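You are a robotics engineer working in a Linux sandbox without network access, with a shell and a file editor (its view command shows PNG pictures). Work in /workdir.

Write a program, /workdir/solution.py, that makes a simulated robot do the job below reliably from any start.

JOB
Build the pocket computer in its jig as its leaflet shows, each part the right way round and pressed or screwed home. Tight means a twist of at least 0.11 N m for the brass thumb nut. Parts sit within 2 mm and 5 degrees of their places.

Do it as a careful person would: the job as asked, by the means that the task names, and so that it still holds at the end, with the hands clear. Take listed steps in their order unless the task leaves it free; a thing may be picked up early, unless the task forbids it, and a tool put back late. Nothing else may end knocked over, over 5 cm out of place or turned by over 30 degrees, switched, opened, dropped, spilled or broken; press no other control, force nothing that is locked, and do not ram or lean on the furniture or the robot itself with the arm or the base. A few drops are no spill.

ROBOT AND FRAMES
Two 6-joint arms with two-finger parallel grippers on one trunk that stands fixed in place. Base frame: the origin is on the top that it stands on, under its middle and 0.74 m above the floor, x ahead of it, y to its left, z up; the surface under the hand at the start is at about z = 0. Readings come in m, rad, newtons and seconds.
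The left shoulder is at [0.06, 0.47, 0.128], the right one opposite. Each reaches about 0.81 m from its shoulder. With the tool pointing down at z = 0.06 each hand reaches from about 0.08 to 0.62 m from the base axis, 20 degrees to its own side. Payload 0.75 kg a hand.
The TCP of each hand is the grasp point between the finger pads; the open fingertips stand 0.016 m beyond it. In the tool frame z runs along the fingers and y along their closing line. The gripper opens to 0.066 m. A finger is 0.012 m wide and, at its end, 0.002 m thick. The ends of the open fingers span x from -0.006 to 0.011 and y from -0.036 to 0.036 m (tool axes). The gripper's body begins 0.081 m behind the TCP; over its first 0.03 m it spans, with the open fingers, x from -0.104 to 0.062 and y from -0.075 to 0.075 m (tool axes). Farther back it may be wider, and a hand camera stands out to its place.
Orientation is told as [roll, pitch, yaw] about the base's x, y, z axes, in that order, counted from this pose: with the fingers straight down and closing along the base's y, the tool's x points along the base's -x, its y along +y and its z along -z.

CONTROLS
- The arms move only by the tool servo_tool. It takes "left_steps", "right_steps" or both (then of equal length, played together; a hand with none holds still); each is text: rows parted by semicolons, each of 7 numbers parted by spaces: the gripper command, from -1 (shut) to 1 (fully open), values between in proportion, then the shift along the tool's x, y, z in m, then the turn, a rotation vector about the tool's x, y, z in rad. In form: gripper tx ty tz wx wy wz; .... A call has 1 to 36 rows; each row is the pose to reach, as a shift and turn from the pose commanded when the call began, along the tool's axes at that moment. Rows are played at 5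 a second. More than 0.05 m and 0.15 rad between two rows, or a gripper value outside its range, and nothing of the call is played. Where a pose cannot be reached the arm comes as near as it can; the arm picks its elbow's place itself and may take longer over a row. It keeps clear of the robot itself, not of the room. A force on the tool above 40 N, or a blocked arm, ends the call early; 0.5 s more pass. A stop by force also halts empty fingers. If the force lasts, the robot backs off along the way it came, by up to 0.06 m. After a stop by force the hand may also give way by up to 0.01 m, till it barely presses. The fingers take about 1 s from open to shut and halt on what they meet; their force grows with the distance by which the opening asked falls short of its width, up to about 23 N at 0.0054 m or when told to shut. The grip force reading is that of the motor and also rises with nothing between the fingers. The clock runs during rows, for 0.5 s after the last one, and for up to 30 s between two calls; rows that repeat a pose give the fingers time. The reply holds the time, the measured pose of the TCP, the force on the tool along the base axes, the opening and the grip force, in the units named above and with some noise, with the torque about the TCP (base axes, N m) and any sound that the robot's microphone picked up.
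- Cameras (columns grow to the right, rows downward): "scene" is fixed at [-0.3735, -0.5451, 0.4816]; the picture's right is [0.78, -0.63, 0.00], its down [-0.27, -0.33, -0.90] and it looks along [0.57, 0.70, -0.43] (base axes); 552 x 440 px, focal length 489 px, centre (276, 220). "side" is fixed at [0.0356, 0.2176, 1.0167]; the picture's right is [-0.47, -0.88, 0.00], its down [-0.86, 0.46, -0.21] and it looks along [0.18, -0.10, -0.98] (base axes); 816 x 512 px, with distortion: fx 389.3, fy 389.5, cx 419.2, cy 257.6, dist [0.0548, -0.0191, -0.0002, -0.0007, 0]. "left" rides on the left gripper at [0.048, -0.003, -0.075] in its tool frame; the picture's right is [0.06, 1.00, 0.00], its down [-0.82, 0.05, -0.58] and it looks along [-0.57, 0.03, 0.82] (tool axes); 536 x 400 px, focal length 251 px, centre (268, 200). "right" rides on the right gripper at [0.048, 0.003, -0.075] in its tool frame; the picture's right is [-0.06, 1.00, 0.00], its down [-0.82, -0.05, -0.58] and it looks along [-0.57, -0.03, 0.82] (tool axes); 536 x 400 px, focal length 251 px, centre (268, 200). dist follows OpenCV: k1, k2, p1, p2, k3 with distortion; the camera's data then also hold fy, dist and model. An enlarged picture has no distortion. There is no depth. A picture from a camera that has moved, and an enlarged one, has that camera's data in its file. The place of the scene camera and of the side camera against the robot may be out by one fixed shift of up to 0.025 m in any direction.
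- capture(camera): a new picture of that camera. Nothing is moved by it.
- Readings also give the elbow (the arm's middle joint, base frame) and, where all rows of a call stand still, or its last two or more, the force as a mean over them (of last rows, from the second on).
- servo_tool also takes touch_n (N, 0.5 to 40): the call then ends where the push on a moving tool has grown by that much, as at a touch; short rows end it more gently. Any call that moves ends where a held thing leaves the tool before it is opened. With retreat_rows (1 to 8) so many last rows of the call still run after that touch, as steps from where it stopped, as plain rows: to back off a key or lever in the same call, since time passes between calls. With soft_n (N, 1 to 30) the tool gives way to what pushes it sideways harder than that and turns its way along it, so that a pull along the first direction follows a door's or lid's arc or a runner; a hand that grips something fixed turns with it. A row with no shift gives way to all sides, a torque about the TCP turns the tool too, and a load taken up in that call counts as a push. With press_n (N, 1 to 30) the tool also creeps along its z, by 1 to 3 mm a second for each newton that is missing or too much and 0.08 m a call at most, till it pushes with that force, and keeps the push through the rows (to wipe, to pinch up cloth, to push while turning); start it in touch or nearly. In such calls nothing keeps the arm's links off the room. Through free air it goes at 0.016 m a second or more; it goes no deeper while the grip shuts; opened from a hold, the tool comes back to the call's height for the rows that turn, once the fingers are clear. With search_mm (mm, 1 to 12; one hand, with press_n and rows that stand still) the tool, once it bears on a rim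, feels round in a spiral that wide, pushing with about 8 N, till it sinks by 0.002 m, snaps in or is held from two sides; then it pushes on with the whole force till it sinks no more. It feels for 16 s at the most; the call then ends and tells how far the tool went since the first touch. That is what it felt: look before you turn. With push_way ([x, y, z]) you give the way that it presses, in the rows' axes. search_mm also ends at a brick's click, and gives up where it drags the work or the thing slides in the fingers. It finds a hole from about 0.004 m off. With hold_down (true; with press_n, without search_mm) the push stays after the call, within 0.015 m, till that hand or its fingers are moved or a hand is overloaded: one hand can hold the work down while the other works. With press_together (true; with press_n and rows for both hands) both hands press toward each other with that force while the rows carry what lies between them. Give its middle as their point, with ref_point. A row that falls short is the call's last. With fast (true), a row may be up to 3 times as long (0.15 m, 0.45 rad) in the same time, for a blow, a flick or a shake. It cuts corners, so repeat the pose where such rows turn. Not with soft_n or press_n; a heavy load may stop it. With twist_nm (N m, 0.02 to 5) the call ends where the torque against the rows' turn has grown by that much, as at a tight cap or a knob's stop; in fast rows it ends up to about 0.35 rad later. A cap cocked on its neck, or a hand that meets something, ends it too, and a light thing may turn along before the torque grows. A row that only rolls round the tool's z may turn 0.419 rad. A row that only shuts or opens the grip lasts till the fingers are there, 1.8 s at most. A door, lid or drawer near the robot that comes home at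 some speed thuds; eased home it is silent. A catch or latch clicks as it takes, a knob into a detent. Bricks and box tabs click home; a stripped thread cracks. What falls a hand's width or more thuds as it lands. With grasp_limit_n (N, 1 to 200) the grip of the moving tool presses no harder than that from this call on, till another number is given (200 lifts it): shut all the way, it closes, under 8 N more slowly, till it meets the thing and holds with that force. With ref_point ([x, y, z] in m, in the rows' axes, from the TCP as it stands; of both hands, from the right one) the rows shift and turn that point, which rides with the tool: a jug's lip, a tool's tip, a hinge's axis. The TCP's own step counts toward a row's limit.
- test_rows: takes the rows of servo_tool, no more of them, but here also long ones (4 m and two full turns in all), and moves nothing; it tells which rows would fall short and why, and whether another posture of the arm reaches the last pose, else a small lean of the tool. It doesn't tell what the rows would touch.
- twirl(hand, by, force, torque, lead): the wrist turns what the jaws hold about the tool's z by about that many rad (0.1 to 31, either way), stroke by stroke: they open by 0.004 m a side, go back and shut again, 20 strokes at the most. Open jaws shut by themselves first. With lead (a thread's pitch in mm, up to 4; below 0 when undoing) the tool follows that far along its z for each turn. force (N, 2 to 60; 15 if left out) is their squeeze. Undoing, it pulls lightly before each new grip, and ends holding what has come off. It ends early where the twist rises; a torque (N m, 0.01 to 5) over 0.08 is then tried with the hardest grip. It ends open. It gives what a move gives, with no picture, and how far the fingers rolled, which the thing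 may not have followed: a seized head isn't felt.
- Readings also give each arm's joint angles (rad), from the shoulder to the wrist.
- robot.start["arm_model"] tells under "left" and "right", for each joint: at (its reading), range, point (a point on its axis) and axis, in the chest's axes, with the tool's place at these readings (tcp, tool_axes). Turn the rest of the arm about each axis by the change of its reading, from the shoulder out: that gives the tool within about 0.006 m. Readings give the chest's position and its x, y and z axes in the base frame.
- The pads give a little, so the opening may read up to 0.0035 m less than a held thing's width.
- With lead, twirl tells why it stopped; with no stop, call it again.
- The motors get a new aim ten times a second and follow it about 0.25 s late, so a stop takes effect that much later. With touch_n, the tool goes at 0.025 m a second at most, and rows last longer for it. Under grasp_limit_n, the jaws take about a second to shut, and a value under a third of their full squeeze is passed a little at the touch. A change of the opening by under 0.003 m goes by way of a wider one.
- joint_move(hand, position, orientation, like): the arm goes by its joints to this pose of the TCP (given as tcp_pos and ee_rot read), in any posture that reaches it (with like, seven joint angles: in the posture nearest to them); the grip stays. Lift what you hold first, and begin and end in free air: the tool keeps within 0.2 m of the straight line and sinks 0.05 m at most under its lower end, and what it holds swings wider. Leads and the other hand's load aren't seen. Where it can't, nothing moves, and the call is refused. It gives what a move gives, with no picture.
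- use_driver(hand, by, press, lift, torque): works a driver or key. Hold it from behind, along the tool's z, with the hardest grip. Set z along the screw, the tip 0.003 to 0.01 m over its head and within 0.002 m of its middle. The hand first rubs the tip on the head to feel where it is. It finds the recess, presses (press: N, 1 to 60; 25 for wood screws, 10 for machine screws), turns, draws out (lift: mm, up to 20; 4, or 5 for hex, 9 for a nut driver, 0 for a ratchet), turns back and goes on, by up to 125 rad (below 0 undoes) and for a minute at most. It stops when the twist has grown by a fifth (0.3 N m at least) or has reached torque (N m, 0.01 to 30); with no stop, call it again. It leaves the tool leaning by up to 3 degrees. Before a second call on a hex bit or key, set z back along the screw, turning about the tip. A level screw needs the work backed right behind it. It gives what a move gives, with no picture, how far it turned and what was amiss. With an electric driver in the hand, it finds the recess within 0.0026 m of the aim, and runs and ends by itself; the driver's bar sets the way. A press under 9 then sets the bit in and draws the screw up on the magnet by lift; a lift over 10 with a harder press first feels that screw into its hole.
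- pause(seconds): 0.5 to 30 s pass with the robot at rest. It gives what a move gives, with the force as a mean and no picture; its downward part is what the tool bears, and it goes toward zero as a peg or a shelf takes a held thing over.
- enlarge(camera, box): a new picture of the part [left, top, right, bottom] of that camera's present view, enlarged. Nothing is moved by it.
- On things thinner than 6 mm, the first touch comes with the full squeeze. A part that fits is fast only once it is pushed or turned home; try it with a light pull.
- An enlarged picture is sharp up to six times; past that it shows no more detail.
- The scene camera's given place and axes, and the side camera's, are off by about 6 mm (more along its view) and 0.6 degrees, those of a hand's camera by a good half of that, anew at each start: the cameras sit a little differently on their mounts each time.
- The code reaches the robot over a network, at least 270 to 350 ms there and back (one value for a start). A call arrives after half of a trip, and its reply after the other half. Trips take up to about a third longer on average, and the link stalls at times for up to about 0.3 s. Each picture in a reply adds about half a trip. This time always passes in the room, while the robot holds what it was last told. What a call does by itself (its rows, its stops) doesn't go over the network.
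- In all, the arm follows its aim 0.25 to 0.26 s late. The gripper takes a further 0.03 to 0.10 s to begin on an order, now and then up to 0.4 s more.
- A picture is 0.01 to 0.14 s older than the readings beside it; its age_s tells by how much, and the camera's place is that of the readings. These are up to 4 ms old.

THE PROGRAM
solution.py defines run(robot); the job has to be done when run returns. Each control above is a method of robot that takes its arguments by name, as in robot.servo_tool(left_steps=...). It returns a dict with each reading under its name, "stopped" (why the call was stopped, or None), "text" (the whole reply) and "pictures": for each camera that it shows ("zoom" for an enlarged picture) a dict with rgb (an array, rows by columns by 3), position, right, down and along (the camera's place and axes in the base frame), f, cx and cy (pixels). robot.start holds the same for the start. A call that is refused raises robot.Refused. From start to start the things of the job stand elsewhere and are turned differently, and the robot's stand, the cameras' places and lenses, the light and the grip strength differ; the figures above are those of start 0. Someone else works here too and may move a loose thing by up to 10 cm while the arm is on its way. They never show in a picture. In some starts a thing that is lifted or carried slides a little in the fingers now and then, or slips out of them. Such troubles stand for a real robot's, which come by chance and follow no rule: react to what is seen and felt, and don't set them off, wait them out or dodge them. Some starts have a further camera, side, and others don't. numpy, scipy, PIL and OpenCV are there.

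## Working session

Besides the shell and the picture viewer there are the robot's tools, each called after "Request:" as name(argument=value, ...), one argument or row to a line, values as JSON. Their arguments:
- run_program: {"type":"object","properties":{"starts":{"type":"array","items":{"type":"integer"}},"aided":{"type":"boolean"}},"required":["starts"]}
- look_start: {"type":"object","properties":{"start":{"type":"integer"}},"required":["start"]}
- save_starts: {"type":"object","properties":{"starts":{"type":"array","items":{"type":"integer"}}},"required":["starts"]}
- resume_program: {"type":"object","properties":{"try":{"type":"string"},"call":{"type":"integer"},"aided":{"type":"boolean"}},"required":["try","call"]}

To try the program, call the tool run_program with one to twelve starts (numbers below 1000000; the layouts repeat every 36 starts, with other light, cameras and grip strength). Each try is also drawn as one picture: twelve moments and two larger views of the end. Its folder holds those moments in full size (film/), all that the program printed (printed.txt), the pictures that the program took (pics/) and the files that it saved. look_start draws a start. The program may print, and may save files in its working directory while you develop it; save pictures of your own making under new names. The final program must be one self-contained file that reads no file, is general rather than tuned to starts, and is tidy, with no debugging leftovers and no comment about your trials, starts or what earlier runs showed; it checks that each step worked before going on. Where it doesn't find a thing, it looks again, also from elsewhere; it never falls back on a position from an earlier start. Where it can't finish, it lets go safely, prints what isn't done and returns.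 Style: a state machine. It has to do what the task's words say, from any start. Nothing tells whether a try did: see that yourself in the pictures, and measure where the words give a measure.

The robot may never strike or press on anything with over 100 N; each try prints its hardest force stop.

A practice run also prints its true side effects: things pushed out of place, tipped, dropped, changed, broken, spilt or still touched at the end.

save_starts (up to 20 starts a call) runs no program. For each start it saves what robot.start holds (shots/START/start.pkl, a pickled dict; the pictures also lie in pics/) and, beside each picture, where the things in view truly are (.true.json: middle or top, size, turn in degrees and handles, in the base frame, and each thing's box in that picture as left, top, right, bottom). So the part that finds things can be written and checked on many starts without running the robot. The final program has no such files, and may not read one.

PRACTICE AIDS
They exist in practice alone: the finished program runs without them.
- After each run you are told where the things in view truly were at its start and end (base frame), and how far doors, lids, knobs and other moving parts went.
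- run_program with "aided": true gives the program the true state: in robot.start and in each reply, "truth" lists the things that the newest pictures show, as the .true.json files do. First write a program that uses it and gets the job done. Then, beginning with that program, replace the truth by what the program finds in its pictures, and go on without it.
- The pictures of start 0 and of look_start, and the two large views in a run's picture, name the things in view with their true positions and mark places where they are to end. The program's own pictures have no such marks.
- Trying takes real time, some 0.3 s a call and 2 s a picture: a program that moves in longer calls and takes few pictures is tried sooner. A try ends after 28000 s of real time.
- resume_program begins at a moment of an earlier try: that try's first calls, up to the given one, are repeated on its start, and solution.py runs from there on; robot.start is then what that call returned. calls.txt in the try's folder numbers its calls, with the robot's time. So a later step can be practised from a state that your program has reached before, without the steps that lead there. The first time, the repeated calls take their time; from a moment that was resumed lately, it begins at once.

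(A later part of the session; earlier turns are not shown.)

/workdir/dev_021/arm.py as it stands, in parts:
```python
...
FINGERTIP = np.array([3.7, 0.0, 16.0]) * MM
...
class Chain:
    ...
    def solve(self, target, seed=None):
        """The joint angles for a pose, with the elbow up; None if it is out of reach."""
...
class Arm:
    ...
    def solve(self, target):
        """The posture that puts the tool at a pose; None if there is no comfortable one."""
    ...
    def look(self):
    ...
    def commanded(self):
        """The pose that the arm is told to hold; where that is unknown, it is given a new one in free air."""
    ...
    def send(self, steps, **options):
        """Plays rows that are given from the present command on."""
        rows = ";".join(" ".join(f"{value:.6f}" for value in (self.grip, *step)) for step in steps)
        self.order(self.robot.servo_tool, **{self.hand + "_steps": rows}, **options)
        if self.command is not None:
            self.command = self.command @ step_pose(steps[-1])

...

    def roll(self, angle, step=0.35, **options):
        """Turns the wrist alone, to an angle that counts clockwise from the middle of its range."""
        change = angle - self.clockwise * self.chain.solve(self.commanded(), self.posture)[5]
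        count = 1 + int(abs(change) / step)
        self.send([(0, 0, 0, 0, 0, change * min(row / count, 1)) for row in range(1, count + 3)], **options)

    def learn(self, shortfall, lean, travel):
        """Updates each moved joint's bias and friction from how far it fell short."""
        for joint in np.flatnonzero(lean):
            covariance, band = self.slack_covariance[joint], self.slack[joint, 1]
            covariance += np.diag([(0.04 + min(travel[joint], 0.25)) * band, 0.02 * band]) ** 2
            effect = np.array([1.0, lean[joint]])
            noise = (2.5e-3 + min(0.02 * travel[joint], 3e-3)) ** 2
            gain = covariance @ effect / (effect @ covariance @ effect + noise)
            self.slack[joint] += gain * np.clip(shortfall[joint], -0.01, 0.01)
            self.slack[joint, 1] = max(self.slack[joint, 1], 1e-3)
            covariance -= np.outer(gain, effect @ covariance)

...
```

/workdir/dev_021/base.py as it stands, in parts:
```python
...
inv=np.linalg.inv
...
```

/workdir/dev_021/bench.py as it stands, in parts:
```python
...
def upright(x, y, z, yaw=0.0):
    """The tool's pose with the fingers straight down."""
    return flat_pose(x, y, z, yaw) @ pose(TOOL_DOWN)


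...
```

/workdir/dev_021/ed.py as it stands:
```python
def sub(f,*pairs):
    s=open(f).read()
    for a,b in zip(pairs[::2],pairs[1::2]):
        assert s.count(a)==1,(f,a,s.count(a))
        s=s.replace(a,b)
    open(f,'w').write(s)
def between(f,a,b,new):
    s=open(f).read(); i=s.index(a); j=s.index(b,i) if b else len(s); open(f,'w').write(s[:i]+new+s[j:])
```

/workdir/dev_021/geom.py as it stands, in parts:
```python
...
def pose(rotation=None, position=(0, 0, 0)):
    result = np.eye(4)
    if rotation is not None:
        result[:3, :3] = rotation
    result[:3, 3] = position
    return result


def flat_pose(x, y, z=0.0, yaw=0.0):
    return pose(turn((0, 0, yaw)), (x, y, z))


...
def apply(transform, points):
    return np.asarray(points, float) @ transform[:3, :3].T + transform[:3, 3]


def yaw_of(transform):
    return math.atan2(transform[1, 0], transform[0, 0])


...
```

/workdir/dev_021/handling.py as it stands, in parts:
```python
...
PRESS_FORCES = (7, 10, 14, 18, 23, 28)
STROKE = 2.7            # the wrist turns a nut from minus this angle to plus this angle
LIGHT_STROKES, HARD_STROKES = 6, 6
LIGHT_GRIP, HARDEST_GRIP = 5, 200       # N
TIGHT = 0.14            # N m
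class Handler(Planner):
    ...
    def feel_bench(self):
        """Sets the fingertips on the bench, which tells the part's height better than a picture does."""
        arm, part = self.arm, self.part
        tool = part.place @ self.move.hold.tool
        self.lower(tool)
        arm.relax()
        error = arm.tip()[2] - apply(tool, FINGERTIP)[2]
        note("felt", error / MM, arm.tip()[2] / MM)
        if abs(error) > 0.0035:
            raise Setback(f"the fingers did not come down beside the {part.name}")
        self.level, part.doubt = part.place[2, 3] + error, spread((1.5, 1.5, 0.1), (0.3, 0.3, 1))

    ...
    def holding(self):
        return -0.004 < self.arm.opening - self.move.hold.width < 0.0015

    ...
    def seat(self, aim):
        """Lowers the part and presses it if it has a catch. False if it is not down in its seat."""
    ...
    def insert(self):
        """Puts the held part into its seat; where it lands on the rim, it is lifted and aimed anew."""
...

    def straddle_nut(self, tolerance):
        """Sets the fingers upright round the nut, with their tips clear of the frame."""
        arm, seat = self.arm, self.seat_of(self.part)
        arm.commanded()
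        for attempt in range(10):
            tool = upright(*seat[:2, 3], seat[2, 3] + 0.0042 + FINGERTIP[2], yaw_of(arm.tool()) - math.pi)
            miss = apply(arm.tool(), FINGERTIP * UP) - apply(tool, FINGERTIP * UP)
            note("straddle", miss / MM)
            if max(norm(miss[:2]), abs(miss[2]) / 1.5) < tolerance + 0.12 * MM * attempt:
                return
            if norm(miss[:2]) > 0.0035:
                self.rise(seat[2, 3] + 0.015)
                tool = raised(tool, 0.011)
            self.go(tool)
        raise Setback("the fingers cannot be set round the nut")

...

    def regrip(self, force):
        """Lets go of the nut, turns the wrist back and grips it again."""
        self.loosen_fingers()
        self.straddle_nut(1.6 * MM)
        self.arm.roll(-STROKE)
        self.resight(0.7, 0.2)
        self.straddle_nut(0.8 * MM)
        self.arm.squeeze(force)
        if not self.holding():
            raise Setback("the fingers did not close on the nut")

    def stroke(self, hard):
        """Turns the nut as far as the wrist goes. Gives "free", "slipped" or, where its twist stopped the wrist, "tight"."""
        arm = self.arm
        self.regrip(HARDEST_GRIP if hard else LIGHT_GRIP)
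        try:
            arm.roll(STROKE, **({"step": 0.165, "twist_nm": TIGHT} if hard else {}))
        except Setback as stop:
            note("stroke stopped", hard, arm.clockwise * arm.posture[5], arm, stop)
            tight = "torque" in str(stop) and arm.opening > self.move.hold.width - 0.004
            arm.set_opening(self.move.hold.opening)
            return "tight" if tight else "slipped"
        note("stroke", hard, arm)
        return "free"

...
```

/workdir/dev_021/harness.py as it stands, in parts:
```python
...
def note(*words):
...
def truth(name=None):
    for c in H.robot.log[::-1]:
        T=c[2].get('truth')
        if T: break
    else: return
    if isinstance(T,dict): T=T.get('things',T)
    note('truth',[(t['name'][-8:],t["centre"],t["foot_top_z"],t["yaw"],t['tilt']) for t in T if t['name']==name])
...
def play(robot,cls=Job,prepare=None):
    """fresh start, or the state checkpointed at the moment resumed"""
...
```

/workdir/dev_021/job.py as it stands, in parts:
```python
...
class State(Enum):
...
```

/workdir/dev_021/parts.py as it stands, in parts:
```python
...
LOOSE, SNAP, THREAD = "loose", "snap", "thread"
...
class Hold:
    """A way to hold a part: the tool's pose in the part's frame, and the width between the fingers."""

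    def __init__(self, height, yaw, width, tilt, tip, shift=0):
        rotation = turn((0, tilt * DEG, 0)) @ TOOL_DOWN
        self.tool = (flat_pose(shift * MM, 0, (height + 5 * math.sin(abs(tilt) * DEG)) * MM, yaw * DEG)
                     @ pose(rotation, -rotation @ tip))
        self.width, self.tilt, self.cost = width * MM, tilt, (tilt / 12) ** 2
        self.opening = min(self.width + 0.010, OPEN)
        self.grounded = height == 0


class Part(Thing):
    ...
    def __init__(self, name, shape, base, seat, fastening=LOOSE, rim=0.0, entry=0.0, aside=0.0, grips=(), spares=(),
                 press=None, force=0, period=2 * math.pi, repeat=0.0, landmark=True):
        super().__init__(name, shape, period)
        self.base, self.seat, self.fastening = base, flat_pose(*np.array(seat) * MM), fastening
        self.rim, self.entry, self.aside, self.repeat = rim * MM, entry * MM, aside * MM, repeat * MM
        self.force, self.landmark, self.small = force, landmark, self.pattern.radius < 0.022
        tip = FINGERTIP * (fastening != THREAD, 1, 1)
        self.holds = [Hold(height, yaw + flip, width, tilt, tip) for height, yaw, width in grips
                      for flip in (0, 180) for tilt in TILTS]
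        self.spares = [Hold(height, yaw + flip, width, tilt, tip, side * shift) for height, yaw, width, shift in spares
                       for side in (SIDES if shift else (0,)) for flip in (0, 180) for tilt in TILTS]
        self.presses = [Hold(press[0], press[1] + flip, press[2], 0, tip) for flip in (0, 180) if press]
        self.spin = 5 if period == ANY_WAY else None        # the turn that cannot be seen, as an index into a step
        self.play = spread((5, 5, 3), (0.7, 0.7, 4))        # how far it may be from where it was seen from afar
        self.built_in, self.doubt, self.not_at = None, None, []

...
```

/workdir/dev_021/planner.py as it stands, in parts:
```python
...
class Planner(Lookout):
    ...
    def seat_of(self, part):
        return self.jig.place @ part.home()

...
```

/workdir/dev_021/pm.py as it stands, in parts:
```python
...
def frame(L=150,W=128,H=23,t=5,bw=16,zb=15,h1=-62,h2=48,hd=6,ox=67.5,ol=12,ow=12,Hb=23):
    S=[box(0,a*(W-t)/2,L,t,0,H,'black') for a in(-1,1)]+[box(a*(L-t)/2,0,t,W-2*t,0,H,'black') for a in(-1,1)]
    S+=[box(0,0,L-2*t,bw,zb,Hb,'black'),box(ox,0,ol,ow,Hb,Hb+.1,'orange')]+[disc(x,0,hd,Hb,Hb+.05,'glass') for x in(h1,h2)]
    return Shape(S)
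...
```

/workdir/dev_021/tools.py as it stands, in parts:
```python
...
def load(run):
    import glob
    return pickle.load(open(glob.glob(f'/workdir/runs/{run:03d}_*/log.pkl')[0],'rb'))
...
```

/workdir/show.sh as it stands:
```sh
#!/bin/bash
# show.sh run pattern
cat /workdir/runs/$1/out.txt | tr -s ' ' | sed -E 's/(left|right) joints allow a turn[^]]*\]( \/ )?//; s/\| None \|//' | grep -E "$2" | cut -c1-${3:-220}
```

```bash
cd /workdir && python - <<'E'
import sys; sys.path.insert(0,'dev')
from ed import *
sub('dev/parts.py',
'def __init__(self, height, yaw, width, tilt, tip, shift=0):','def __init__(self, height, yaw, width, tilt, shift=0):',
'@ pose(rotation, -rotation @ tip))','@ pose(rotation, -rotation @ FINGERTIP))',
'''        tip = FINGERTIP * (fastening != THREAD, 1, 1)
        self.holds = [Hold(height, yaw + flip, width, tilt, tip) for height, yaw, width in grips''','''        self.holds = [Hold(height, yaw + flip, width, tilt) for height, yaw, width in grips''',
'Hold(height, yaw + flip, width, tilt, tip, side * shift)','Hold(height, yaw + flip, width, tilt, side * shift)',
'press[2], 0, tip)','press[2], 0)')
between('dev/arm.py','    def roll(','    def learn(','''    def roll(self, angle, pivot=0.0, **options):
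        """Turns the wrist to an angle that counts clockwise from the middle of its range.

        With a pivot, the tool turns slowly about a line that lies so far along its x."""
        change = angle - self.clockwise * self.chain.solve(self.commanded(), self.posture)[5]
        count = 1 + int(abs(change) / (0.145 if pivot else 0.35))
        turns = [change * min(row / count, 1) for row in range(1, count + 3)]
        self.send([(pivot * (1 - math.cos(by)), -pivot * math.sin(by), 0, 0, 0, by) for by in turns], **options)

''')
sub('dev/handling.py',
'''STROKE = 2.7            # the wrist turns a nut from minus this angle to plus this angle
LIGHT_STROKES, HARD_STROKES = 6, 6
''','''WOUND_BACK, LIGHT_END, HARD_END = -2.7, 2.7, 2.0      # the wrist's angles at the ends of its strokes
LIGHT_STROKES, HARD_STROKES = 7, 7
DEEP_IN_PADS = 0.003    # where along the tool's x a nut is gripped hard, so that it cannot roll out
''',
'''    def straddle_nut(self, tolerance):
        """Sets the fingers upright round the nut, with their tips clear of the frame."""''','''    def straddle_nut(self, tolerance, pivot=0.0):
        """Sets the fingers upright round the nut, with their tips clear of the frame."""''',
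'''            tool = upright(*seat[:2, 3], seat[2, 3] + 0.0042 + FINGERTIP[2], yaw_of(arm.tool()) - math.pi)
''','''            tool = upright(*seat[:2, 3], seat[2, 3] + 0.0042 + FINGERTIP[2], yaw_of(arm.tool()) - math.pi)
            tool = tool @ flat_pose(-pivot, 0)
''',
'if norm(miss[:2]) > 0.0035:','if norm(miss[:2]) > 0.0035 + DEEP_IN_PADS / 2:',
'def regrip(self, force):','def regrip(self, force, pivot):',
'self.arm.roll(-STROKE)','self.arm.roll(WOUND_BACK)',
'self.straddle_nut(0.8 * MM)','self.straddle_nut(0.8 * MM, pivot)',
'''        self.regrip(HARDEST_GRIP if hard else LIGHT_GRIP)
        try:
            arm.roll(STROKE, **({"step": 0.165, "twist_nm": TIGHT} if hard else {}))
''','''        self.regrip(HARDEST_GRIP if hard else LIGHT_GRIP, DEEP_IN_PADS * hard)
        try:
            if hard:
                arm.roll(HARD_END, DEEP_IN_PADS, twist_nm=TIGHT)
            else:
                arm.roll(LIGHT_END)
''',
'if abs(error) > 0.0035:','if abs(error) > 0.0045:')
E
grep -n "def upright" -A4 dev/*.py | head; grep -n "STATE State.SCREW" runs/021_start12/out.txt runs/021_start22/out.txt runs/019_start9/out.txt; ls runs/021_start12/ck; grep -n "\.roll(" dev/{bench,handling,job}.py; head -3 runs/021_start12/calls.txt
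```

```text
dev/bench.py:16:def upright(x, y, z, yaw=0.0):
dev/bench.py-17-    """The tool's pose with the fingers straight down."""
dev/bench.py-18-    return flat_pose(x, y, z, yaw) @ pose(TOOL_DOWN)
dev/bench.py-19-
dev/bench.py-20-
runs/021_start12/out.txt:373:#349 STATE State.SCREW brass thumb nut 
runs/021_start12/out.txt:512:#519 STATE State.SCREW brass thumb nut 
runs/021_start22/out.txt:369:#339 STATE State.SCREW brass thumb nut 
runs/021_start22/out.txt:512:#516 STATE State.SCREW brass thumb nut 
runs/019_start9/out.txt:406:#340 STATE State.SCREW brass thumb nut 
runs/019_start9/out.txt:545:#479 STATE State.SCREW brass thumb nut 
104.pkl
114.pkl
130.pkl
142.pkl
162.pkl
173.pkl
214.pkl
228.pkl
246.pkl
257.pkl
278.pkl
288.pkl
308.pkl
324.pkl
346.pkl
349.pkl
475.pkl
491.pkl
517.pkl
519.pkl
52.pkl
59.pkl
609.pkl
620.pkl
637.pkl
648.pkl
67.pkl
82.pkl
views52.pkl
dev/handling.py:379:        self.arm.roll(WOUND_BACK)
dev/handling.py:392:                arm.roll(HARD_END, DEEP_IN_PADS, twist_nm=TIGHT)
dev/handling.py:394:                arm.roll(LIGHT_END)
1 1.0 s joint_move
2 3.9 s servo_tool
3 4.9 s joint_move
```

```bash
cd /workdir && echo /workdir/runs/021_start12/ck/349.pkl > resume.txt && cat > solution.py <<'E'
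import sys; sys.path.insert(0,'/workdir/dev')
from harness import *
class X(Job):
    def stroke(self,hard):
        r=super().stroke(hard)
        if hard: note('miss',(apply(self.arm.tool(),FINGERTIP*UP)-self.seat_of(self.part)[:3,3])/MM, (inv(self.arm.tool())@self.seat_of(self.part))[:3,3]/MM); self.arm.look(); truth(self.part.name)
        return r
    def inspect(self):
        try: super().inspect()
        finally: truth(self.part.name)
    def on_next_part(self):
        s=super().on_next_part()
        return State.DONE if self.part.fastening!=THREAD else s
def run(robot): play(robot,X)
E
```

```text
(no output)
```

Request:
resume_program(
  try="021_start12",
  call=349,
  aided=true,
)

```text
start 12: the program ran to its end; ended at 1060 s after 238 calls; force stops 0; side effects: none; picture: runs/022_start12/film.png
truly, at the start (base frame, m): main board middle [0.079, -0.225, 0.005], turned -163.0 degrees; round speaker middle [0.421, -0.395, 0.006], turned 162.0 degrees; middle frame middle [0.226, 0.235, 0.012], turned -145.0 degrees; processor module middle [0.456, -0.277, 0.004], turned 180.0 degrees; copper heat sink middle [0.274, -0.121, 0.005], turned 155.0 degrees; lithium cell middle [0.103, -0.009, 0.009], turned -16.0 degrees; lithium cell middle [0.422, -0.052, 0.009], turned 2.0 degrees; brass thumb nut middle [0.305, -0.179, 0.006], turned 162.0 degrees; brass thumb nut middle [0.066, -0.055, 0.006], turned -101.0 degrees; screen unit middle [0.387, 0.241, 0.006], turned -86.0 degrees; keyboard unit middle [0.373, -0.195, 0.006], turned -89.0 degrees; back shell middle [0.245, 0.0, 0.023], turned -90.0 degrees; pocket computer leaflet middle [0.572, 0.026, 0.133], turned -92.0 degrees; yellow banana plug middle [0.241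, -0.458, 0.006], turned -1.0 degrees; black banana plug middle [0.305, -0.483, 0.006], turned -1.0 degrees; red banana plug middle [0.175, -0.438, 0.006], turned -1.0 degrees
truly, at the end (base frame, m): main board middle [0.275, 0.0, 0.018], turned -90.0 degrees; round speaker middle [0.271, -0.03, 0.021], turned -108.0 degrees; middle frame middle [0.245, 0.0, 0.02], turned -91.0 degrees; processor module middle [0.272, 0.028, 0.019], turned -90.0 degrees; copper heat sink middle [0.272, 0.028, 0.026], turned -90.0 degrees; lithium cell middle [0.212, -0.028, 0.02], turned -90.0 degrees; lithium cell middle [0.212, 0.028, 0.02], turned -90.0 degrees; brass thumb nut middle [0.245, 0.062, 0.037], turned 7.0 degrees; brass thumb nut middle [0.245, -0.048, 0.037], turned 60.0 degrees; screen unit middle [0.387, 0.241, 0.006], turned -86.0 degrees; keyboard unit middle [0.373, -0.195, 0.006], turned -89.0 degrees; back shell middle [0.245, 0.0, 0.023], turned -90.0 degrees; scorched board middle [0.25, 0.605, 0.008], turned -97.0 degrees; pocket computer leaflet middle [0.572, 0.026, 0.133], turned -92.0 degrees; new board middle [0.03, 0.615, 0.008], turned -86.0 degrees; red banana plug middle [0.175, -0.438, 0.006], turned -1.0 degrees
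Not done: screen unit, keyboard unit (the main board is not where it was).
```

```bash
cd /workdir; ./show.sh 022_start12 'stroke|miss |truth|SETBACK|gripped|PECK|INSPECT' 200 | grep -v hover; ./show.sh 022_start12 'straddle' | wc -l
```

```text
#362 stroke False F[ 1. -1. -0.] Mz 0.15 w13.5 
#371 stroke False F[-1. 2. -0.] Mz 0.13 w13.5 
#381 stroke False F[-0. 2. 0.] Mz 0.13 w13.7 
#391 stroke False F[-1. 3. 0.] Mz 0.1 w13.3 
#400 stroke False F[-1. 4. 0.] Mz 0.08 w13.9 
#409 stroke False F[-0. 2. 0.] Mz 0.12 w14.1 
#418 stroke False F[ 2. -3. 0.] Mz 0.13 w14.3 
#427 stroke stopped True -1.68 F[ 3. -3. 3.] Mz -0.2 w12.7 stopped in row 8 (left hand): the torque grew by the amount asked; the commanded pose is now the measured one 
#428 miss [3.9 2.28 5.06] [ 4.55 0.22 21.02] 
#429 truth [('humb nut', [0.245, 0.062, 0.037], [0.032, 0.043], 11.0, 0), ('humb nut', [0.066, -0.055, 0.006], [0.0, 0.011], -101.0, 0)] 
#440 stroke stopped True -2.39 F[ 2. -2. 2.] Mz -0.22 w12.9 stopped in row 3 (left hand): the torque grew by the amount asked; the commanded pose is now the measured one 
#441 miss [1.82 3.89 4.74] [ 4.27 0.69 20.71] 
#442 truth [('humb nut', [0.245, 0.062, 0.037], [0.032, 0.043], 8.0, 0), ('humb nut', [0.066, -0.055, 0.006], [0.0, 0.011], -101.0, 0)] 
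#447 STATE State.INSPECT brass thumb nut 
#448 INSPECT brass thumb nut [0.96 s1.00 n39 l0.93 v1.00 f1.0] [-0.4 0.05 0.24 -0.01 0.03 -0. ] 0 o013
#448 truth [('humb nut', [0.245, 0.062, 0.037], [0.032, 0.043], 8.0, 0), ('humb nut', [0.066, -0.055, 0.006], [0.0, 0.011], -101.0, 0)] 
#461 take miss [-1.84 -0.56 0.05 0.52 -0.23 -0.24] 
#467 take miss [-0.39 -0.42 0.04 0.6 0.11 -0.21] 
#470 gripped brass thumb nut [0.89 s0.81 n448 l0.98 v1.00 f1.0] [-0.14 -0.62 -0.3 -0.11 0.28 -0. ] o020
#506 stroke False F[-0. -1. -0.] Mz 0.17 w13.5 
#512 stroke False F[1. 2. 0.] Mz 0.13 w13.5 
#518 stroke False F[ 0. 0. -0.] Mz 0.08 w13.9 
#525 stroke False F[-1. -3. 0.] Mz 0.15 w14.3 
#532 stroke False F[1. 2. 0.] Mz 0.17 w14.3 
#542 stroke False F[-1. -2. 0.] Mz 0.08 w13.5 
#548 stroke False F[0. 0. 0.] Mz 0.12 w13.3 
#556 stroke True F[2. 4. 3.] Mz 0.18 w12.7 
#556 miss [ 3.33 -2.56 4.7 ] [ 4.09 -0.93 20.7 ] 
#557 truth [('humb nut', [0.245, 0.062, 0.037], [0.032, 0.043], 8.0, 0), ('humb nut', [0.245, -0.048, 0.037], [0.032, 0.043], 62.0, 0)] 
#565 stroke stopped True -0.99 F[0. 2. 0.] Mz -0.09 w12.7 stopped in row 14 (right hand): the torque grew by the amount asked; the commanded pose is now the measured one 
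#566 miss [-4.68 5.21 6.1 ] [ 6.93 -1.19 22.07] 
#567 truth [('humb nut', [0.245, 0.062, 0.037], [0.032, 0.043], 8.0, 0), ('humb nut', [0.245, -0.048, 0.037], [0.032, 0.043], 61.0, 0)] 
#579 stroke stopped True -2.61 F[0. 1. 0.] Mz -0.12 w13.0 stopped in row 3 (right hand): the torque grew by the amount asked; the commanded pose is now the measured one 
#580 miss [-2.55 -2.49 4.9 ] [ 3.47 -0.63 20.92] 
#581 truth [('humb nut', [0.245, 0.062, 0.037], [0.032, 0.043], 7.0, 0), ('humb nut', [0.245, -0.048, 0.037], [0.032, 0.043], 60.0, 0)] 
#586 STATE State.INSPECT brass thumb nut 
#587 INSPECT brass thumb nut [0.95 s0.98 n46 l0.92 v1.00 f1.0] [-0.27 0.37 0.24 -0. -0.03 0. ] 0 o045
#587 truth [('humb nut', [0.245, 0.062, 0.037], [0.032, 0.043], 7.0, 0), ('humb nut', [0.245, -0.048, 0.037], [0.032, 0.043], 60.0, 0)] 
83
```

```bash
cd /workdir && rm resume.txt; cat > /tmp/tw.py <<'E'
import pickle,glob,sys,os
for f in sorted(glob.glob('/workdir/runs/*/log.pkl')):
    if os.path.getsize(f)>3e8: print('big',f); continue
    try: L=pickle.load(open(f,'rb'))
    except Exception as e: print(f,e); continue
    out=[]
    for i,c in enumerate(L):
        a=c[1] if isinstance(c[1],dict) else {}
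        if 'twist_nm' in a and a['twist_nm']!=0.14 or c[0]=='twirl':
            h='left' if 'left' in str(a) else 'right'
            out.append((i,c[0],a.get('twist_nm',a.get('torque')),(c[2].get('stopped') or '')[:20],c[2].get(h+'_moment',[0,0,0])[2],c[2].get(h+'_grip_width')))
    if out: print(f,out)
E
timeout 500 python /tmp/tw.py; ls runs | head -40
```

```text
/workdir/runs/012_start13/log.pkl [(377, 'twirl', 0.15, 'the arm has no room ', 0.01, 0.0139), (379, 'twirl', 0.15, 'the grip shut on not', 0.13, 0.0146), (381, 'twirl', 0.15, 'the arm has no room ', 0.07, 0.0133), (422, 'twirl', 0.15, '', 0.15, 0.0657), (424, 'twirl', 0.15, '', 0.1, 0.0657), (426, 'twirl', 0.15, 'the grip shut on not', -0.01, 0.0)]
/workdir/runs/018_start0/log.pkl [(451, 'servo_tool', 0.125, '', 0.06, 0.0135), (458, 'servo_tool', 0.125, 'stopped in row 23 (l', -0.12, 0.013), (468, 'servo_tool', 0.125, 'stopped in row 4 (le', -0.16, 0.0138), (574, 'servo_tool', 0.125, '', 0.13, 0.013), (580, 'servo_tool', 0.125, 'stopped in row 10 (l', -0.06, 0.013), (589, 'servo_tool', 0.125, 'stopped in row 5 (le', -0.1, 0.013)]
/workdir/runs/018_start16/log.pkl [(433, 'servo_tool', 0.125, '', 0.14, 0.0129), (440, 'servo_tool', 0.125, 'stopped in row 17 (r', -0.23, 0.0117), (450, 'servo_tool', 0.125, 'stopped in row 8 (ri', -0.09, 0.0), (538, 'servo_tool', 0.125, '', 0.07, 0.0129), (544, 'servo_tool', 0.125, 'stopped in row 11 (r', -0.13, 0.0129), (553, 'servo_tool', 0.125, 'stopped in row 11 (r', -0.11, 0.0109)]
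/workdir/runs/018_start2/log.pkl [(426, 'servo_tool', 0.125, 'stopped in row 12 (l', -0.12, 0.0), (435, 'servo_tool', 0.125, 'stopped in row 7 (le', -0.3, 0.0113), (522, 'servo_tool', 0.125, '', 0.09, 0.0132), (529, 'servo_tool', 0.125, 'stopped in row 9 (ri', -0.15, 0.0124), (538, 'servo_tool', 0.125, 'stopped in row 3 (ri', -0.1, 0.013)]
/workdir/runs/018_start30/log.pkl [(642, 'servo_tool', 0.125, '', 0.1, 0.0132), (648, 'servo_tool', 0.125, 'stopped in row 10 (l', -0.15, 0.013), (657, 'servo_tool', 0.125, 'stopped in row 22 (l', -0.17, 0.0127), (780, 'servo_tool', 0.125, '', 0.18, 0.0135), (787, 'servo_tool', 0.125, 'stopped in row 6 (le', -0.16, 0.0127), (796, 'servo_tool', 0.125, 'stopped in row 3 (le', -0.28, 0.013)]
/workdir/runs/018_start4/log.pkl [(450, 'servo_tool', 0.125, '', 0.17, 0.0129), (458, 'servo_tool', 0.125, 'stopped in row 6 (ri', -0.18, 0.0129), (468, 'servo_tool', 0.125, 'stopped in row 3 (ri', -0.16, 0.0129), (566, 'servo_tool', 0.125, '', 0.11, 0.0129), (572, 'servo_tool', 0.125, 'stopped in row 4 (ri', -0.13, 0.0129), (580, 'servo_tool', 0.125, 'stopped in row 5 (ri', -0.17, 0.0129)]
003_start7
004_start7
005_start7
006_start7
007_start13
007_start26
007_start7
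008_start0
008_start1
008_start14
008_start21
008_start30
008_start4
009_start0
010_start1
010_start13
011_start1
012_start13
012_start2
013_start1
013_start13
014_start1
014_start13
014_start2
014_start7
015_start13
016_start13
017_start32
018_start0
018_start16
018_start2
018_start30
018_start4
018_start9
019_start11
019_start14
019_start21
019_start29
019_start5
019_start7
```

```bash
cd /workdir && ./show.sh 019_start5 '.' 230 | awk '/State.SCREW/{p=1} p' | grep -vE "straddle|jig|hover|push|follow|held|misfit" | head -60; python - <<'E'
import pickle
L=pickle.load(open('/workdir/runs/022_start12/log.pkl','rb'))
for i,c in enumerate(L):
    if isinstance(c[1],dict) and 'twist_nm' in c[1]:
        print(i,c[2]['text'][:1500]); 
        break
for c in L[::-1]:
    T=c[2].get('truth')
    if T:
        T=T.get('things',T) if isinstance(T,dict) else T
        print([t for t in T if 'nut' in t['name']]); break
E
```

```text
#401 STATE State.SCREW brass thumb nut 
#409 stroke False F[2. 4. 0.] Mz 0.12 w13.5 
#417 stroke False F[ 1. 3. -0.] Mz 0.16 w13.3 
#423 stroke False F[3. 7. 0.] Mz 0.14 w13.9 
#429 stroke False F[ -4. -12. -2.] Mz 0.14 w14.0 
#437 stroke False F[3. 9. 1.] Mz 0.09 w13.5 
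#446 stroke False F[ 2. 4. -0.] Mz 0.16 w13.7 
#454 stroke True F[3. 7. 1.] Mz 0.12 w12.8 
#454 truth [('humb nut', [0.331, -0.161, 0.006], [0.0, 0.011], -101.0, 0), ('humb nut', [0.245, 0.063, 0.04], [0.035, 0.046], -106.0, 1)] 
#463 stroke stopped True -2.20 F[3. 8. 2.] Mz -0.12 w13.0 stopped in row 4 (right hand): the torque grew by the amount asked; the commanded pose is now the measured one 
#464 truth [('humb nut', [0.331, -0.161, 0.006], [0.0, 0.011], -101.0, 0), ('humb nut', [0.245, 0.063, 0.04], [0.035, 0.046], -137.0, 1)] 
#475 stroke stopped True -1.69 F[-1. -1. -0.] Mz -0.07 w13.1 stopped in row 8 (right hand): the torque grew by the amount asked; the commanded pose is now the measured one 
#476 truth [('humb nut', [0.331, -0.161, 0.006], [0.0, 0.011], -101.0, 0), ('humb nut', [0.246, 0.062, 0.04], [0.035, 0.046], -164.0, 1)] 
#487 EXTRA F[2. 6. 1.] Mz -0.02 w25.0 
#487 truth [('humb nut', [0.331, -0.161, 0.006], [0.0, 0.011], -101.0, 0), ('humb nut', [0.245, 0.063, 0.037], [0.032, 0.043], -163.0, 0)] 
#492 STATE State.PRESS brass thumb nut 
#492 STATE State.INSPECT brass thumb nut 
#493 INSPECT brass thumb nut [0.72 s0.67 n45 l0.78 v1.00 f1.0] [ 0.12 0.58 0.16 -0.02 0.04 -0. ] 0 o208
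#493 truth [('humb nut', [0.331, -0.161, 0.006], [0.0, 0.011], -101.0, 0), ('humb nut', [0.245, 0.063, 0.037], [0.032, 0.043], -163.0, 0)] 
#493 STATE State.NEXT_PART brass thumb nut 
#493 STATE State.PLAN brass thumb nut 
#493 plan right 0 0.00 False [ 334.2 -159.64 -0.04] [248.65 -46.79 31.9 ] 
#495 base back shell [0.00 s0.86 n770 l0.00 v0.00 f0.0] [-0.02 -0. -0. 0. -0. -0. ] o210
#495 STATE State.TAKE brass thumb nut 
#504 felt -0.06 -0.12 
#505 take miss [ 0.48 -0.3 0.27 0.32 0.14 0.07] 
#506 closed 13.30 
#507 gripped brass thumb nut [0.77 s0.64 n61 l0.94 v0.99 f1.0] [-0.47 -0.37 -0.13 0.01 0.05 -0. ] o214
#507 STATE State.INSERT brass thumb nut 
#511 truth [('humb nut', [0.243, -0.048, 0.066], [0.06, 0.072], 169.0, 1), ('humb nut', [0.245, 0.063, 0.037], [0.032, 0.043], -163.0, 0)] 
#513 truth [('humb nut', [0.244, -0.047, 0.049], [0.044, 0.055], 169.0, 0), ('humb nut', [0.245, 0.063, 0.037], [0.032, 0.043], -163.0, 0)] 
#515 truth [('humb nut', [0.244, -0.047, 0.049], [0.044, 0.055], 169.0, 0), ('humb nut', [0.245, 0.063, 0.037], [0.032, 0.043], -163.0, 0)] 
#520 truth [('humb nut', [0.245, -0.048, 0.042], [0.037, 0.048], 159.0, 0), ('humb nut', [0.245, 0.062, 0.037], [0.032, 0.043], -163.0, 0)] 
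#520 STATE State.SCREW brass thumb nut 
#528 stroke False F[-0. -3. 0.] Mz 0.17 w13.5 
#534 stroke False F[ 1. 0. -0.] Mz 0.12 w14.0 
#543 stroke False F[ 2. 2. -0.] Mz 0.14 w14.2 
#549 stroke False F[2. 3. 0.] Mz 0.14 w14.2 
#557 stroke False F[2. 3. 0.] Mz 0.07 w13.5 
#563 stroke False F[1. 2. 0.] Mz 0.08 w14.0 
#569 stroke True F[1. 0. 0.] Mz 0.15 w13.5 
#569 truth [('humb nut', [0.245, -0.048, 0.037], [0.032, 0.043], 173.0, 0), ('humb nut', [0.245, 0.062, 0.037], [0.032, 0.043], -163.0, 0)] 
#577 stroke stopped True -1.47 F[1. 2. 0.] Mz -0.15 w12.8 stopped in row 9 (right hand): the torque grew by the amount asked; the commanded pose is now the measured one 
#578 truth [('humb nut', [0.245, -0.048, 0.037], [0.032, 0.043], 131.0, 0), ('humb nut', [0.245, 0.062, 0.037], [0.032, 0.043], -163.0, 0)] 
#586 stroke stopped True -2.22 F[ 0. 2. -0.] Mz -0.11 w12.8 stopped in row 4 (right hand): the torque grew by the amount asked; the commanded pose is now the measured one 
#587 truth [('humb nut', [0.245, -0.048, 0.037], [0.032, 0.043], 130.0, 0), ('humb nut', [0.245, 0.062, 0.037], [0.032, 0.043], -163.0, 0)] 
#597 EXTRA F[0. 1. 0.] Mz 0.0 w25.0 
#597 truth [('humb nut', [0.245, -0.047, 0.037], [0.032, 0.043], 114.0, 0), ('humb nut', [0.245, 0.063, 0.037], [0.032, 0.043], -163.0, 0)] 
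#602 STATE State.PRESS brass thumb nut 
#602 STATE State.INSPECT brass thumb nut 
#603 INSPECT brass thumb nut [0.77 s0.75 n44 l0.80 v1.00 f1.0] [ 0.49 0.39 0.12 -0.03 0.06 0. ] 0 o235
#603 truth [('humb nut', [0.245, -0.047, 0.037], [0.032, 0.043], 114.0, 0), ('humb nut', [0.245, 0.063, 0.037], [0.032, 0.043], -163.0, 0)] 
#603 STATE State.NEXT_PART brass thumb nut 
#603 STATE State.PLAN screen unit 
#603 plan left 0 0.00 False [402.92 272.93 -1.34] [284.48 0.77 27.9 ] 
#606 base middle frame [0.00 s0.89 n451 l0.00 v0.00 f0.0] [-0.13 -0.02 0. -0. 0. -0.01] o237
#606 STATE State.TAKE screen unit 
#612 take miss [ 0.4 1.48 -0.45 -0.36 -0.17 -0.23] 
#613 closed 54.50 
#614 gripped screen unit [0.91 s0.92 n359 l0.91 v0.57 f1.0] [ 0.25 1.53 -0.3 0.35 -0.02 0.09] o241
78 time_s: 774.6
left_tcp_pos: [0.249, 0.0719, 0.0542]
left_ee_rot: [0.029, 0.037, 0.586]
left_force: [3.0, -2.9, 2.7]
left_moment: [0.16, 0.1, -0.2]
left_grip_width: 0.0127
left_grasp_force: 32.8
left_joint angles: [1.11, 0.407, 0.0, 1.599, 0.045, 1.161, 1.677]
left_elbow: [0.1368, 0.3151, 0.3801]
right_tcp_pos: [0.2541, -0.3789, 0.2003]
right_ee_rot: [0.026, 0.023, 0.024]
right_force: [-1.1, -0.1, -0.3]
right_moment: [0.0, 0.01, 0.02]
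right_grip_width: 0.066
right_grasp_force: 0.1
right_joint angles: [0.408, -0.468, 0.0, 2.115, 0.033, 1.508, 0.38]
right_elbow: [-0.0161, -0.5032, 0.4229]
left joints allow a turn about the tool's z of: [4.712, -1.222]
chest position: [0.0, 0.0001, 0.128]
chest axes: [[1.0, 0.0, 0.0], [0.0, 1.0, 0.0], [0.0, 0.0, 1.0]]
stopped in row 8 (left hand): the torque grew by the amount asked; the commanded pose is now the measured one
[{'name': 'brass thumb nut', 'centre': [0.245, 0.062, 0.037], 'size': [0.015, 0.015, 0.011], 'yaw': 7.0, 'tilt': 0, 'foot_top_z': [0.032, 0.043]}, {'name': 'brass thumb nut', 'centre': [0.245, -0.048, 0.037], 'size': [0.015, 0.015, 0.011], 'yaw': 60.0, 'tilt': 0, 'foot_top_z': [0.032, 0.043]}]
```

```bash
cd /workdir && python - <<'E'
import sys; sys.path.insert(0,'dev')
from ed import *
between('dev/arm.py','    def roll(','    def learn(','''    def swivel(self, change, pivot=0.0, **options):
        """Turns the tool clockwise about its z or, slowly, about a line that lies `pivot` along its x."""
        count = 1 + int(abs(change) / (0.145 if pivot else 0.35))
        turns = [change * min(row / count, 1) for row in range(1, count + 3)]
        self.send([(pivot * (1 - math.cos(by)), -pivot * math.sin(by), 0, 0, 0, by) for by in turns], **options)

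    def roll(self, angle, pivot=0.0, **options):
        """Swivels the wrist to an angle that counts clockwise from the middle of its range."""
        self.swivel(angle - self.clockwise * self.chain.solve(self.commanded(), self.posture)[5], pivot, **options)

''')
sub('dev/handling.py',
'''            tight = "torque" in str(stop) and arm.opening > self.move.hold.width - 0.004
''','''            tight = "torque" in str(stop) and self.holding()
            if tight:
                self.follow_through()
''',
'''    def stroke(self, hard):''','''    def follow_through(self):
        """Turns on by a little, because after a stop the wrist springs back and takes the nut along."""
        with contextlib.suppress(Setback):
            self.arm.swivel(0.42, DEEP_IN_PADS)

    def stroke(self, hard):''')
E
for r in runs/01[89]_* runs/02[01]_*; do grep -A3 -E "SETBACK.*(left the tool|slipped out)" $r/out.txt | grep -E "RECOVER|truth" | sed -E 's/.*RECOVER//; s/.*truth//' | tr '\n' ' ' | sed "s|^|$(basename $r) |"; echo; done | grep -v '^$' | cut -c1-260
```

```text
018_start2  main board   [('in board', [0.102, -0.095, 0.005], [0.0, 0.009], -67.0, 0)]  
018_start4  lithium cell   [('ium cell', [0.304, 0.162, 0.009], [-0.003, 0.022], 16.0, 145), ('ium cell', [0.213, 0.028, 0.021], [0.011, 0.03], -90.0, 2)]   middle frame   [('le frame', [0.21, 0.09, 0.028], [0.0, 0.057], -81.0, 11)]  
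019_start21  main board   [('in board', [0.19, -0.141, 0.009], [0.0, 0.017], 61.0, 4)]   middle frame   [('le frame', [0.246, 0.002, 0.036], [0.024, 0.047], -90.0, 0)]  
019_start29  screen unit   [('een unit', [0.463, 0.366, 0.006], [0.0, 0.012], -180.0, 0)]  
019_start5  main board   [('in board', [0.275, 0.0, 0.018], [0.013, 0.022], -90.0, 0)]   lithium cell   [('ium cell', [0.285, -0.247, 0.009], [-0.002, 0.02], -94.0, 76), ('ium cell', [0.445, -0.036, 0.009], [0.0, 0.019], -76.0, 3)]   lithium cell   [('ium cell
019_start7  lithium cell   [('ium cell', [0.384, -0.04, 0.013], [0.004, 0.022], -8.0, 0), ('ium cell', [0.212, 0.028, 0.02], [0.011, 0.03], -90.0, 0)]  
019_start8  keyboard unit   [('ard unit', [0.399, -0.273, 0.006], [0.0, 0.013], 118.0, 0)]  
019_start9  main board   [('in board', [0.063, -0.166, 0.005], [0.0, 0.009], 61.0, 0)]  
020_start5  lithium cell   [('ium cell', [0.211, 0.028, 0.02], [0.011, 0.03], -90.0, 1), ('ium cell', [0.134, -0.055, 0.009], [-0.003, 0.022], 88.0, 50)]   screen unit   [('een unit', [0.351, 0.079, 0.01], [0.0, 0.02], -73.0, 3)]  
020_start6  keyboard unit   [('ard unit', [0.211, -0.004, 0.04], [0.028, 0.053], -87.0, 9)]  
021_start17  keyboard unit   [('ard unit', [0.233, -0.022, 0.042], [0.025, 0.06], -95.0, 19)]  
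021_start20  middle frame   [('le frame', [0.159, 0.195, 0.012], [0.0, 0.023], 159.0, 0)]   middle frame   [('le frame', [0.238, 0.012, 0.036], [0.021, 0.051], -99.0, 2)]  
021_start22  screen unit   [('een unit', [0.375, 0.153, 0.006], [0.0, 0.012], 55.0, 0)]  
021_start26  screen unit   [('een unit', [0.333, 0.064, 0.018], [-0.003, 0.039], -89.0, 35)]   keyboard unit   [('ard unit', [0.347, -0.337, 0.006], [0.0, 0.013], 49.0, 0)]  
```

```bash
cd /workdir && cat dev/bench.py; ./show.sh 020_start32 'discover proc|SETBACK|STATE' 160 | head -50; ls runs/020_start32/ck
```

```text
from finder import *

# ---------------------------------------------------------------------------- the bench

HAND_SPHERES = np.array([(0, y, -88, 30) for y in (-55, -27, 0, 27, 55)] + [
    (48, 0, -82, 18), (-80, 0, -108, 32), (-45, 0, -112, 26), (0, 0, -135, 35), (0, 0, -185, 40)]) * MM
FINGER_SPHERES = np.array([(2, 18, -48, 26), (3, 9, -14, 15), (4, 3, 9, 7)]) * MM
GUARD_SPHERES = np.array([(0, -41, -41, 144), (0, 41, -41, 144), (-66, 0, -98, 131), (-7, 0, -150, 196)]) * MM
MAST = [((0, 0, 0), (0, 0, 0.02), 0.044), ((0, 0, 0.02), (0, 0, 0.07), 0.034), ((0, 0, 0.08), (-0.17, 0, 0.55), 0.021)]
NEIGHBOURS = np.array([[(437, 95, 0), (600, 215, 42)], [(437, 160, 0), (600, 215, 78)], [(490, 235, 0), (900, 430, 270)],
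                       [(-900, 55, 0), (-530, 300, 270)]]) * MM      # boxes round the bench's other gear, from the jig
SIGHT_LINE = np.array([-0.24, 0.0, 0.97])       # in the tool's frame: the camera's clear view past the fingers
ARM_ERRORS = np.r_[np.array([1.8, 0.5, 0.5, 3.5, 2.5, 2.0]) * DEG, [4 * MM] * 3, [0.3 * DEG] * 3, [2 * MM] * 3]


def upright(x, y, z, yaw=0.0):
    """The tool's pose with the fingers straight down."""
    return flat_pose(x, y, z, yaw) @ pose(TOOL_DOWN)


def raised(place, height):
    return pose(None, UP * height) @ place


def camera_doubt(place, shift_mm, turn_deg):
    """Covariance of a thing's pose in a camera's frame that comes from not knowing the camera's pose."""
    carry = adjoint(inv(place))
    return carry @ spread(shift_mm, turn_deg) @ carry.T


def segment_distance(points, start, end):
    start, way = np.array(start), np.subtract(end, start)
    return norm(points - start - np.clip((points - start) @ way / (way @ way), 0, 1)[:, None] * way, axis=1)


class Thing:
    """Something on the bench; `period` is the turn after which it looks the same."""

    def __init__(self, name, shape, period=2 * math.pi):
        self.name, self.shape, self.period = name, shape, period
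        self.pattern = Pattern(shape, period)
        self.place = None


class Bench:
    """What is known of the workplace, and safe motion and seeing within it."""

    def __init__(self, robot):
        self.arms = [Arm(robot, "left"), Arm(robot, "right")]
        self.jig = Thing("jig", Shape(jig_shape().solids + shell_shape().solids))
        self.leaflet = Thing("leaflet", leaflet_shape())
        self.sightings, self.finger_fits = [], []

    # -- moving safely

    def clearance(self, arm, posture, opening=OPEN, load=None, floor=-1.0):
        """How far a hand and the points that it carries are from anything tall and from the robot's own guard."""
        tool, joints, _ = arm.chain.forward(posture + arm.errors[:6])
        fingers = FINGER_SPHERES + (0, opening / 2, 0, 0)
        spheres = np.vstack([HAND_SPHERES, fingers, fingers * (1, -1, 1, 1)])
        if load is not None:
            spheres = np.vstack([spheres, np.c_[load, np.zeros(len(load))]])
        centres, foot = apply(tool, spheres[:, :3]), joints[1] * (1, 1, 0)
        rods = MAST + [(foot, joints[1], 0.07), (joints[1], joints[2], 0.03)]
        gaps = [segment_distance(centres, start, end) - radius for start, end, radius in rods]
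        gaps += [np.maximum(norm(centres[:, :2] - foot[:2], axis=1) - 0.105, centres[:, 2] - 0.03), centres[:, 2] - floor]
        guard = norm(apply(tool, GUARD_SPHERES[:, :3]) - foot - 0.034 * UP, axis=1) - GUARD_SPHERES[:, 3]
        if self.jig.place is not None:
            points = apply(inv(self.jig.place), centres)
            gaps += [norm(points - np.clip(points, low, high), axis=1) for low, high in NEIGHBOURS]
        if self.leaflet.place is None:
            gaps.append(np.maximum((0.44 - centres[:, 0]) * 0.866 + centres[:, 2] * 0.5, centres[:, 2] - 0.27))
        else:
            x, y, z = apply(inv(self.leaflet.place), centres).T
            gaps.append(norm(np.maximum([z * 0.5 - y * 0.866, abs(x) - 0.21, z - 0.265, y - 0.2], 0), axis=0))
        return min((np.min(gaps, 0) - spheres[:, 3]).min(), guard.min())

    def route(self, arm, goal, load=None):
        """Postures that lead to a goal over the parts and clear of the mast and the leaflet."""
        start = arm.posture
        height = max(arm.tool()[2, 3], arm.tool(goal)[2, 3], 0.12)
        hub = arm.solve(upright(0.25, 0.22 * arm.side, min(height, 0.24)))
        routes = [[goal], [np.r_[start[:5], goal[5]], goal], [np.r_[goal[:5], start[5]], goal],
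                  [np.r_[hub[:5], (start[5] + goal[5]) / 2], goal],
                  [np.r_[hub[:5], start[5]], np.r_[hub[:5], goal[5]], goal]]

        def room(postures):
            return min(self.clearance(arm, posture, arm.opening, load, 0.035) for posture in postures)

        enough = min(0.02, room([start, goal]) - 0.002)
        return max(routes, key=lambda way: min(enough, room(np.vstack(
            [np.linspace(a, b, 14) for a, b in zip([start] + way, way)]))))

    def travel(self, arm, goal, load=None):
        """Takes a hand to a posture, after moving the other one out of its way."""
        if goal is None:
            raise Blocked(f"a place is out of the {arm.hand} arm's reach")
        other = self.arms[arm is self.arms[0]]
        if other.tool()[1, 3] * other.side < 0.34 and not self.parking(arm, goal):
            self.park(other)
        arm.glide(self.route(arm, goal, load))

    def parking(self, arm, goal):
        return arm.tool(goal)[1, 3] * arm.side > 0.34 and arm.tool(goal)[2, 3] > 0.19

    def park(self, arm):
        goal = arm.solve(upright(0.26, 0.38 * arm.side, 0.2))
        self.travel(arm, goal)

    def viewpoint(self, arm, point, distance, yaw=0.0):
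        """A posture from which the camera has a clear view of a point, as nearly from above as it can."""
        outward = point[:2] - arm.chain.points[0, :2]
        axis = np.r_[outward[1], -outward[0], 0] / norm(outward)
        for lean in (0, 12, 24, 36, 48):
            for swing in (0, 30, -30, 60, -60, 90, -90, 135, -135, 180):
                rotation = turn(axis * lean * DEG) @ upright(0, 0, 0, yaw + swing * DEG)[:3, :3]
                posture = arm.solve(pose(rotation, point - rotation @ (arm.mount()[:3, 3] + SIGHT_LINE * distance)))
                if posture is not None and self.clearance(arm, posture, floor=0.035) > 0.02:
                    return posture
        return None

    def look_at(self, arm, point, distance, yaw=0.0):
        """A picture of a point; None if the arm cannot get a view of it."""
        try:
            self.travel(arm, self.viewpoint(arm, np.array(point, float), distance, yaw))
        except Setback:
            return None
        return arm.look()

    # -- calibration

    def sight_jig(self, arm, view):
        """Fits the jig in a picture and improves the arm's calibration with it. False if it is not there."""
        shape = self.jig.shape
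        if any(sighting[0] is arm for sighting in self.sightings):
            guesses = [self.jig.place]
        else:
            matches = self.jig.pattern.matches(view, hidden_pixels(view, [view.fingers]), (0.1, -0.25), (0.4, 0.25), 3)
            guesses = [place @ flat_pose(0, 0, 0, yaw) for _, place in matches for yaw in (0, math.pi)]
        priors = [inv(view.place) @ guess for guess in guesses]
        fits = [fit([view], shape, prior, camera_doubt(prior, 3, 1) + spread((5, 5, 12), 3), [view.fingers])
                for prior in priors]
        best = max(fits, key=lambda found: found.support, default=None)
        if best is None or best.support < 0.72 or best.count < 120:
            return False
        if self.jig.place is None:
            seen = view.place @ best.place
            self.jig.place = flat_pose(*seen[:2, 3], 0, yaw_of(seen))
        self.sightings.append((arm, view.posture, best))
        self.calibrate()
        return True

    def sight_fingers(self, arm, view):
        """Fits the fingertips in a picture, which tells where the camera sits on the hand."""
        shape, place = view.fingers
        found = fit([view], shape, place, spread(3.5, 0.15))
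        if found.support > 0.6:
            self.finger_fits.append((arm, found))

    def calibrate(self):
        """Solves for the errors of both arms and the jig's place from all sightings."""
        prior = np.r_[ARM_ERRORS, ARM_ERRORS, 1, 1, 1] ** -2.0
        for _ in range(4):
            normal = np.diag(prior)
            pull = -prior * np.r_[self.arms[0].errors, self.arms[1].errors, 0, 0, 0]
            terms = []
            for arm, posture, found in self.sightings:
                _, points, axes = arm.chain.forward(posture + arm.errors[:6])
                tool, to_jig = arm.tool(posture), adjoint(inv(self.jig.place))
                twists = np.c_[np.cross(points + arm.errors[12:], axes), axes].T
                effect = -to_jig @ np.c_[twists, adjoint(tool), np.eye(6, 3)]
                terms.append((arm, effect, np.eye(6)[:, [0, 1, 5]],
                              pose_step(inv(self.jig.place) @ tool @ arm.mount() @ found.place),
                              4 * found.covariance + camera_doubt(found.place, 0.3, 0.08)))
            for arm, found in self.finger_fits:
                terms.append((arm, -np.eye(6, 15, 6), np.zeros((6, 3)), pose_step(arm.mount() @ found.place),
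                              4 * found.covariance + spread(0.1, (1, 1, 0.1))))
            for arm, effect, jig_effect, miss, covariance in terms:
                jacobian = np.c_[effect * (arm is self.arms[0]), effect * (arm is self.arms[1]), jig_effect]
                normal += jacobian.T @ inv(covariance) @ jacobian
                pull += jacobian.T @ inv(covariance) @ miss
            change = np.linalg.solve(normal, pull)
            for arm, part in zip(self.arms, (change[:15], change[15:30])):
                arm.errors += part
            self.jig.place = self.jig.place @ flat_pose(change[30], change[31], 0, change[32])

    def learn_arm(self, arm):
        """Calibrates an arm by looking at the jig from several sides."""
        first = (0.24, 0.04, 0) if self.jig.place is None else self.jig.place[:3, 3]
        for point in (first, (0.2, 0.12, 0), (0.2, -0.12, 0), (0.3, 0.0, 0)):
            view = self.look_at(arm, point, 0.33)
            if view is not None:
                self.sight_fingers(arm, view)
                view.fingers = (view.fingers[0], inv(arm.mount()))
                if self.sight_jig(arm, view):
                    break
        else:
            raise Setback("the jig was not found")
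        seen = 0
        for shift, distance, yaw in ((0.12, 0.3, 0), (0.0, 0.21, 80), (0.09, 0.22, 10), (-0.03, 0.2, -80), (0, 0.2, 0)):
            view = self.look_at(arm, self.jig.place[:3, 3] + (0, shift * arm.side, 0), distance, yaw * DEG)
            if view is not None:
                self.sight_fingers(arm, view)
                seen += self.sight_jig(arm, view)
        if seen < 3:
            raise Setback(f"the {arm.hand} camera could not make out the jig")

    def survey(self, arm, attempt=0):
        """Pictures of an arm's half of the bench, from other places at each attempt."""
        lanes, distance, yaw = (((0.22,), 0.34, 0), ((0.1, 0.32), 0.27, 30), ((0.14, 0.36), 0.3, -60))[attempt % 3]
        points = [(x, lane * arm.side, 0) for way, lane in zip((1, -1), lanes) for x in np.linspace(0, 0.55, 6)[::way]]
        return [view for view in (self.look_at(arm, point, distance, yaw * DEG) for point in points) if view is not None]
#0 STATE State.CALIBRATE None 
#52 discover processor module [0.36 s0.41 n34 l0.38 v0.99 f0.0] [ 80.94 -333.69 1.13] o005
#52 STATE State.NEXT_PART None 
#52 STATE State.PLAN main board 
#54 STATE State.TAKE main board 
#67 STATE State.INSERT main board 
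#87 STATE State.PRESS main board 
#87 STATE State.INSPECT main board 
#88 STATE State.NEXT_PART main board 
#88 STATE State.SURVEY processor module 
#138 discover processor module [0.66 s0.68 n121 l0.71 v1.00 f0.4] [ 96.57 -360.19 -0.47] o034
#138 STATE State.PLAN processor module 
#138 SETBACK no hand can take the processor module 
#138 STATE State.RECOVER processor module 
#142 STATE State.FIND processor module 
#144 discover processor module [0.67 s0.69 n99 l0.72 v1.00 f0.5] [ 96.86 -359.36 -2.29] o041
#144 STATE State.PLAN processor module 
#144 SETBACK no hand can take the processor module 
#144 STATE State.RECOVER processor module 
#148 STATE State.FIND processor module 
#150 discover processor module [0.68 s0.70 n99 l0.72 v1.00 f0.6] [ 97.06 -359.48 -2.61] o042
#150 STATE State.PLAN processor module 
#150 SETBACK no hand can take the processor module 
#150 STATE State.RECOVER processor module 
#154 STATE State.FIND processor module 
#156 discover processor module [0.67 s0.71 n99 l0.72 v1.00 f0.4] [ 96.82 -359.26 -2.79] o043
#156 STATE State.PLAN processor module 
#156 SETBACK no hand can take the processor module 
#156 STATE State.RECOVER processor module 
#160 STATE State.FIND processor module 
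#162 discover processor module [0.65 s0.67 n99 l0.71 v1.00 f0.5] [ 96.93 -359.37 -2.33] o044
#162 STATE State.PLAN processor module 
#162 SETBACK no hand can take the processor module 
#162 STATE State.RECOVER processor module 
#166 STATE State.FIND processor module 
#168 discover processor module [0.67 s0.69 n98 l0.72 v1.00 f0.5] [ 96.7 -359.37 -2.02] o045
#168 STATE State.PLAN processor module 
#168 SETBACK no hand can take the processor module 
#168 STATE State.RECOVER processor module 
#172 STATE State.FIND processor module 
#174 discover processor module [0.67 s0.69 n99 l0.73 v1.00 f0.5] [ 96.77 -359.16 -2.09] o046
#174 STATE State.PLAN processor module 
#174 SETBACK no hand can take the processor module 
#174 STATE State.RECOVER processor module 
#178 STATE State.FIND processor module 
#180 discover processor module [0.66 s0.67 n100 l0.72 v1.00 f0.5] [ 96.76 -359.13 -2.57] o047
#180 STATE State.PLAN processor module 
#180 SETBACK no hand can take the processor module 
#180 STATE State.GIVE_UP processor module 
#184 STATE State.FINISH processor module 
138.pkl
144.pkl
150.pkl
156.pkl
162.pkl
168.pkl
174.pkl
180.pkl
52.pkl
67.pkl
views138.pkl
views52.pkl
```

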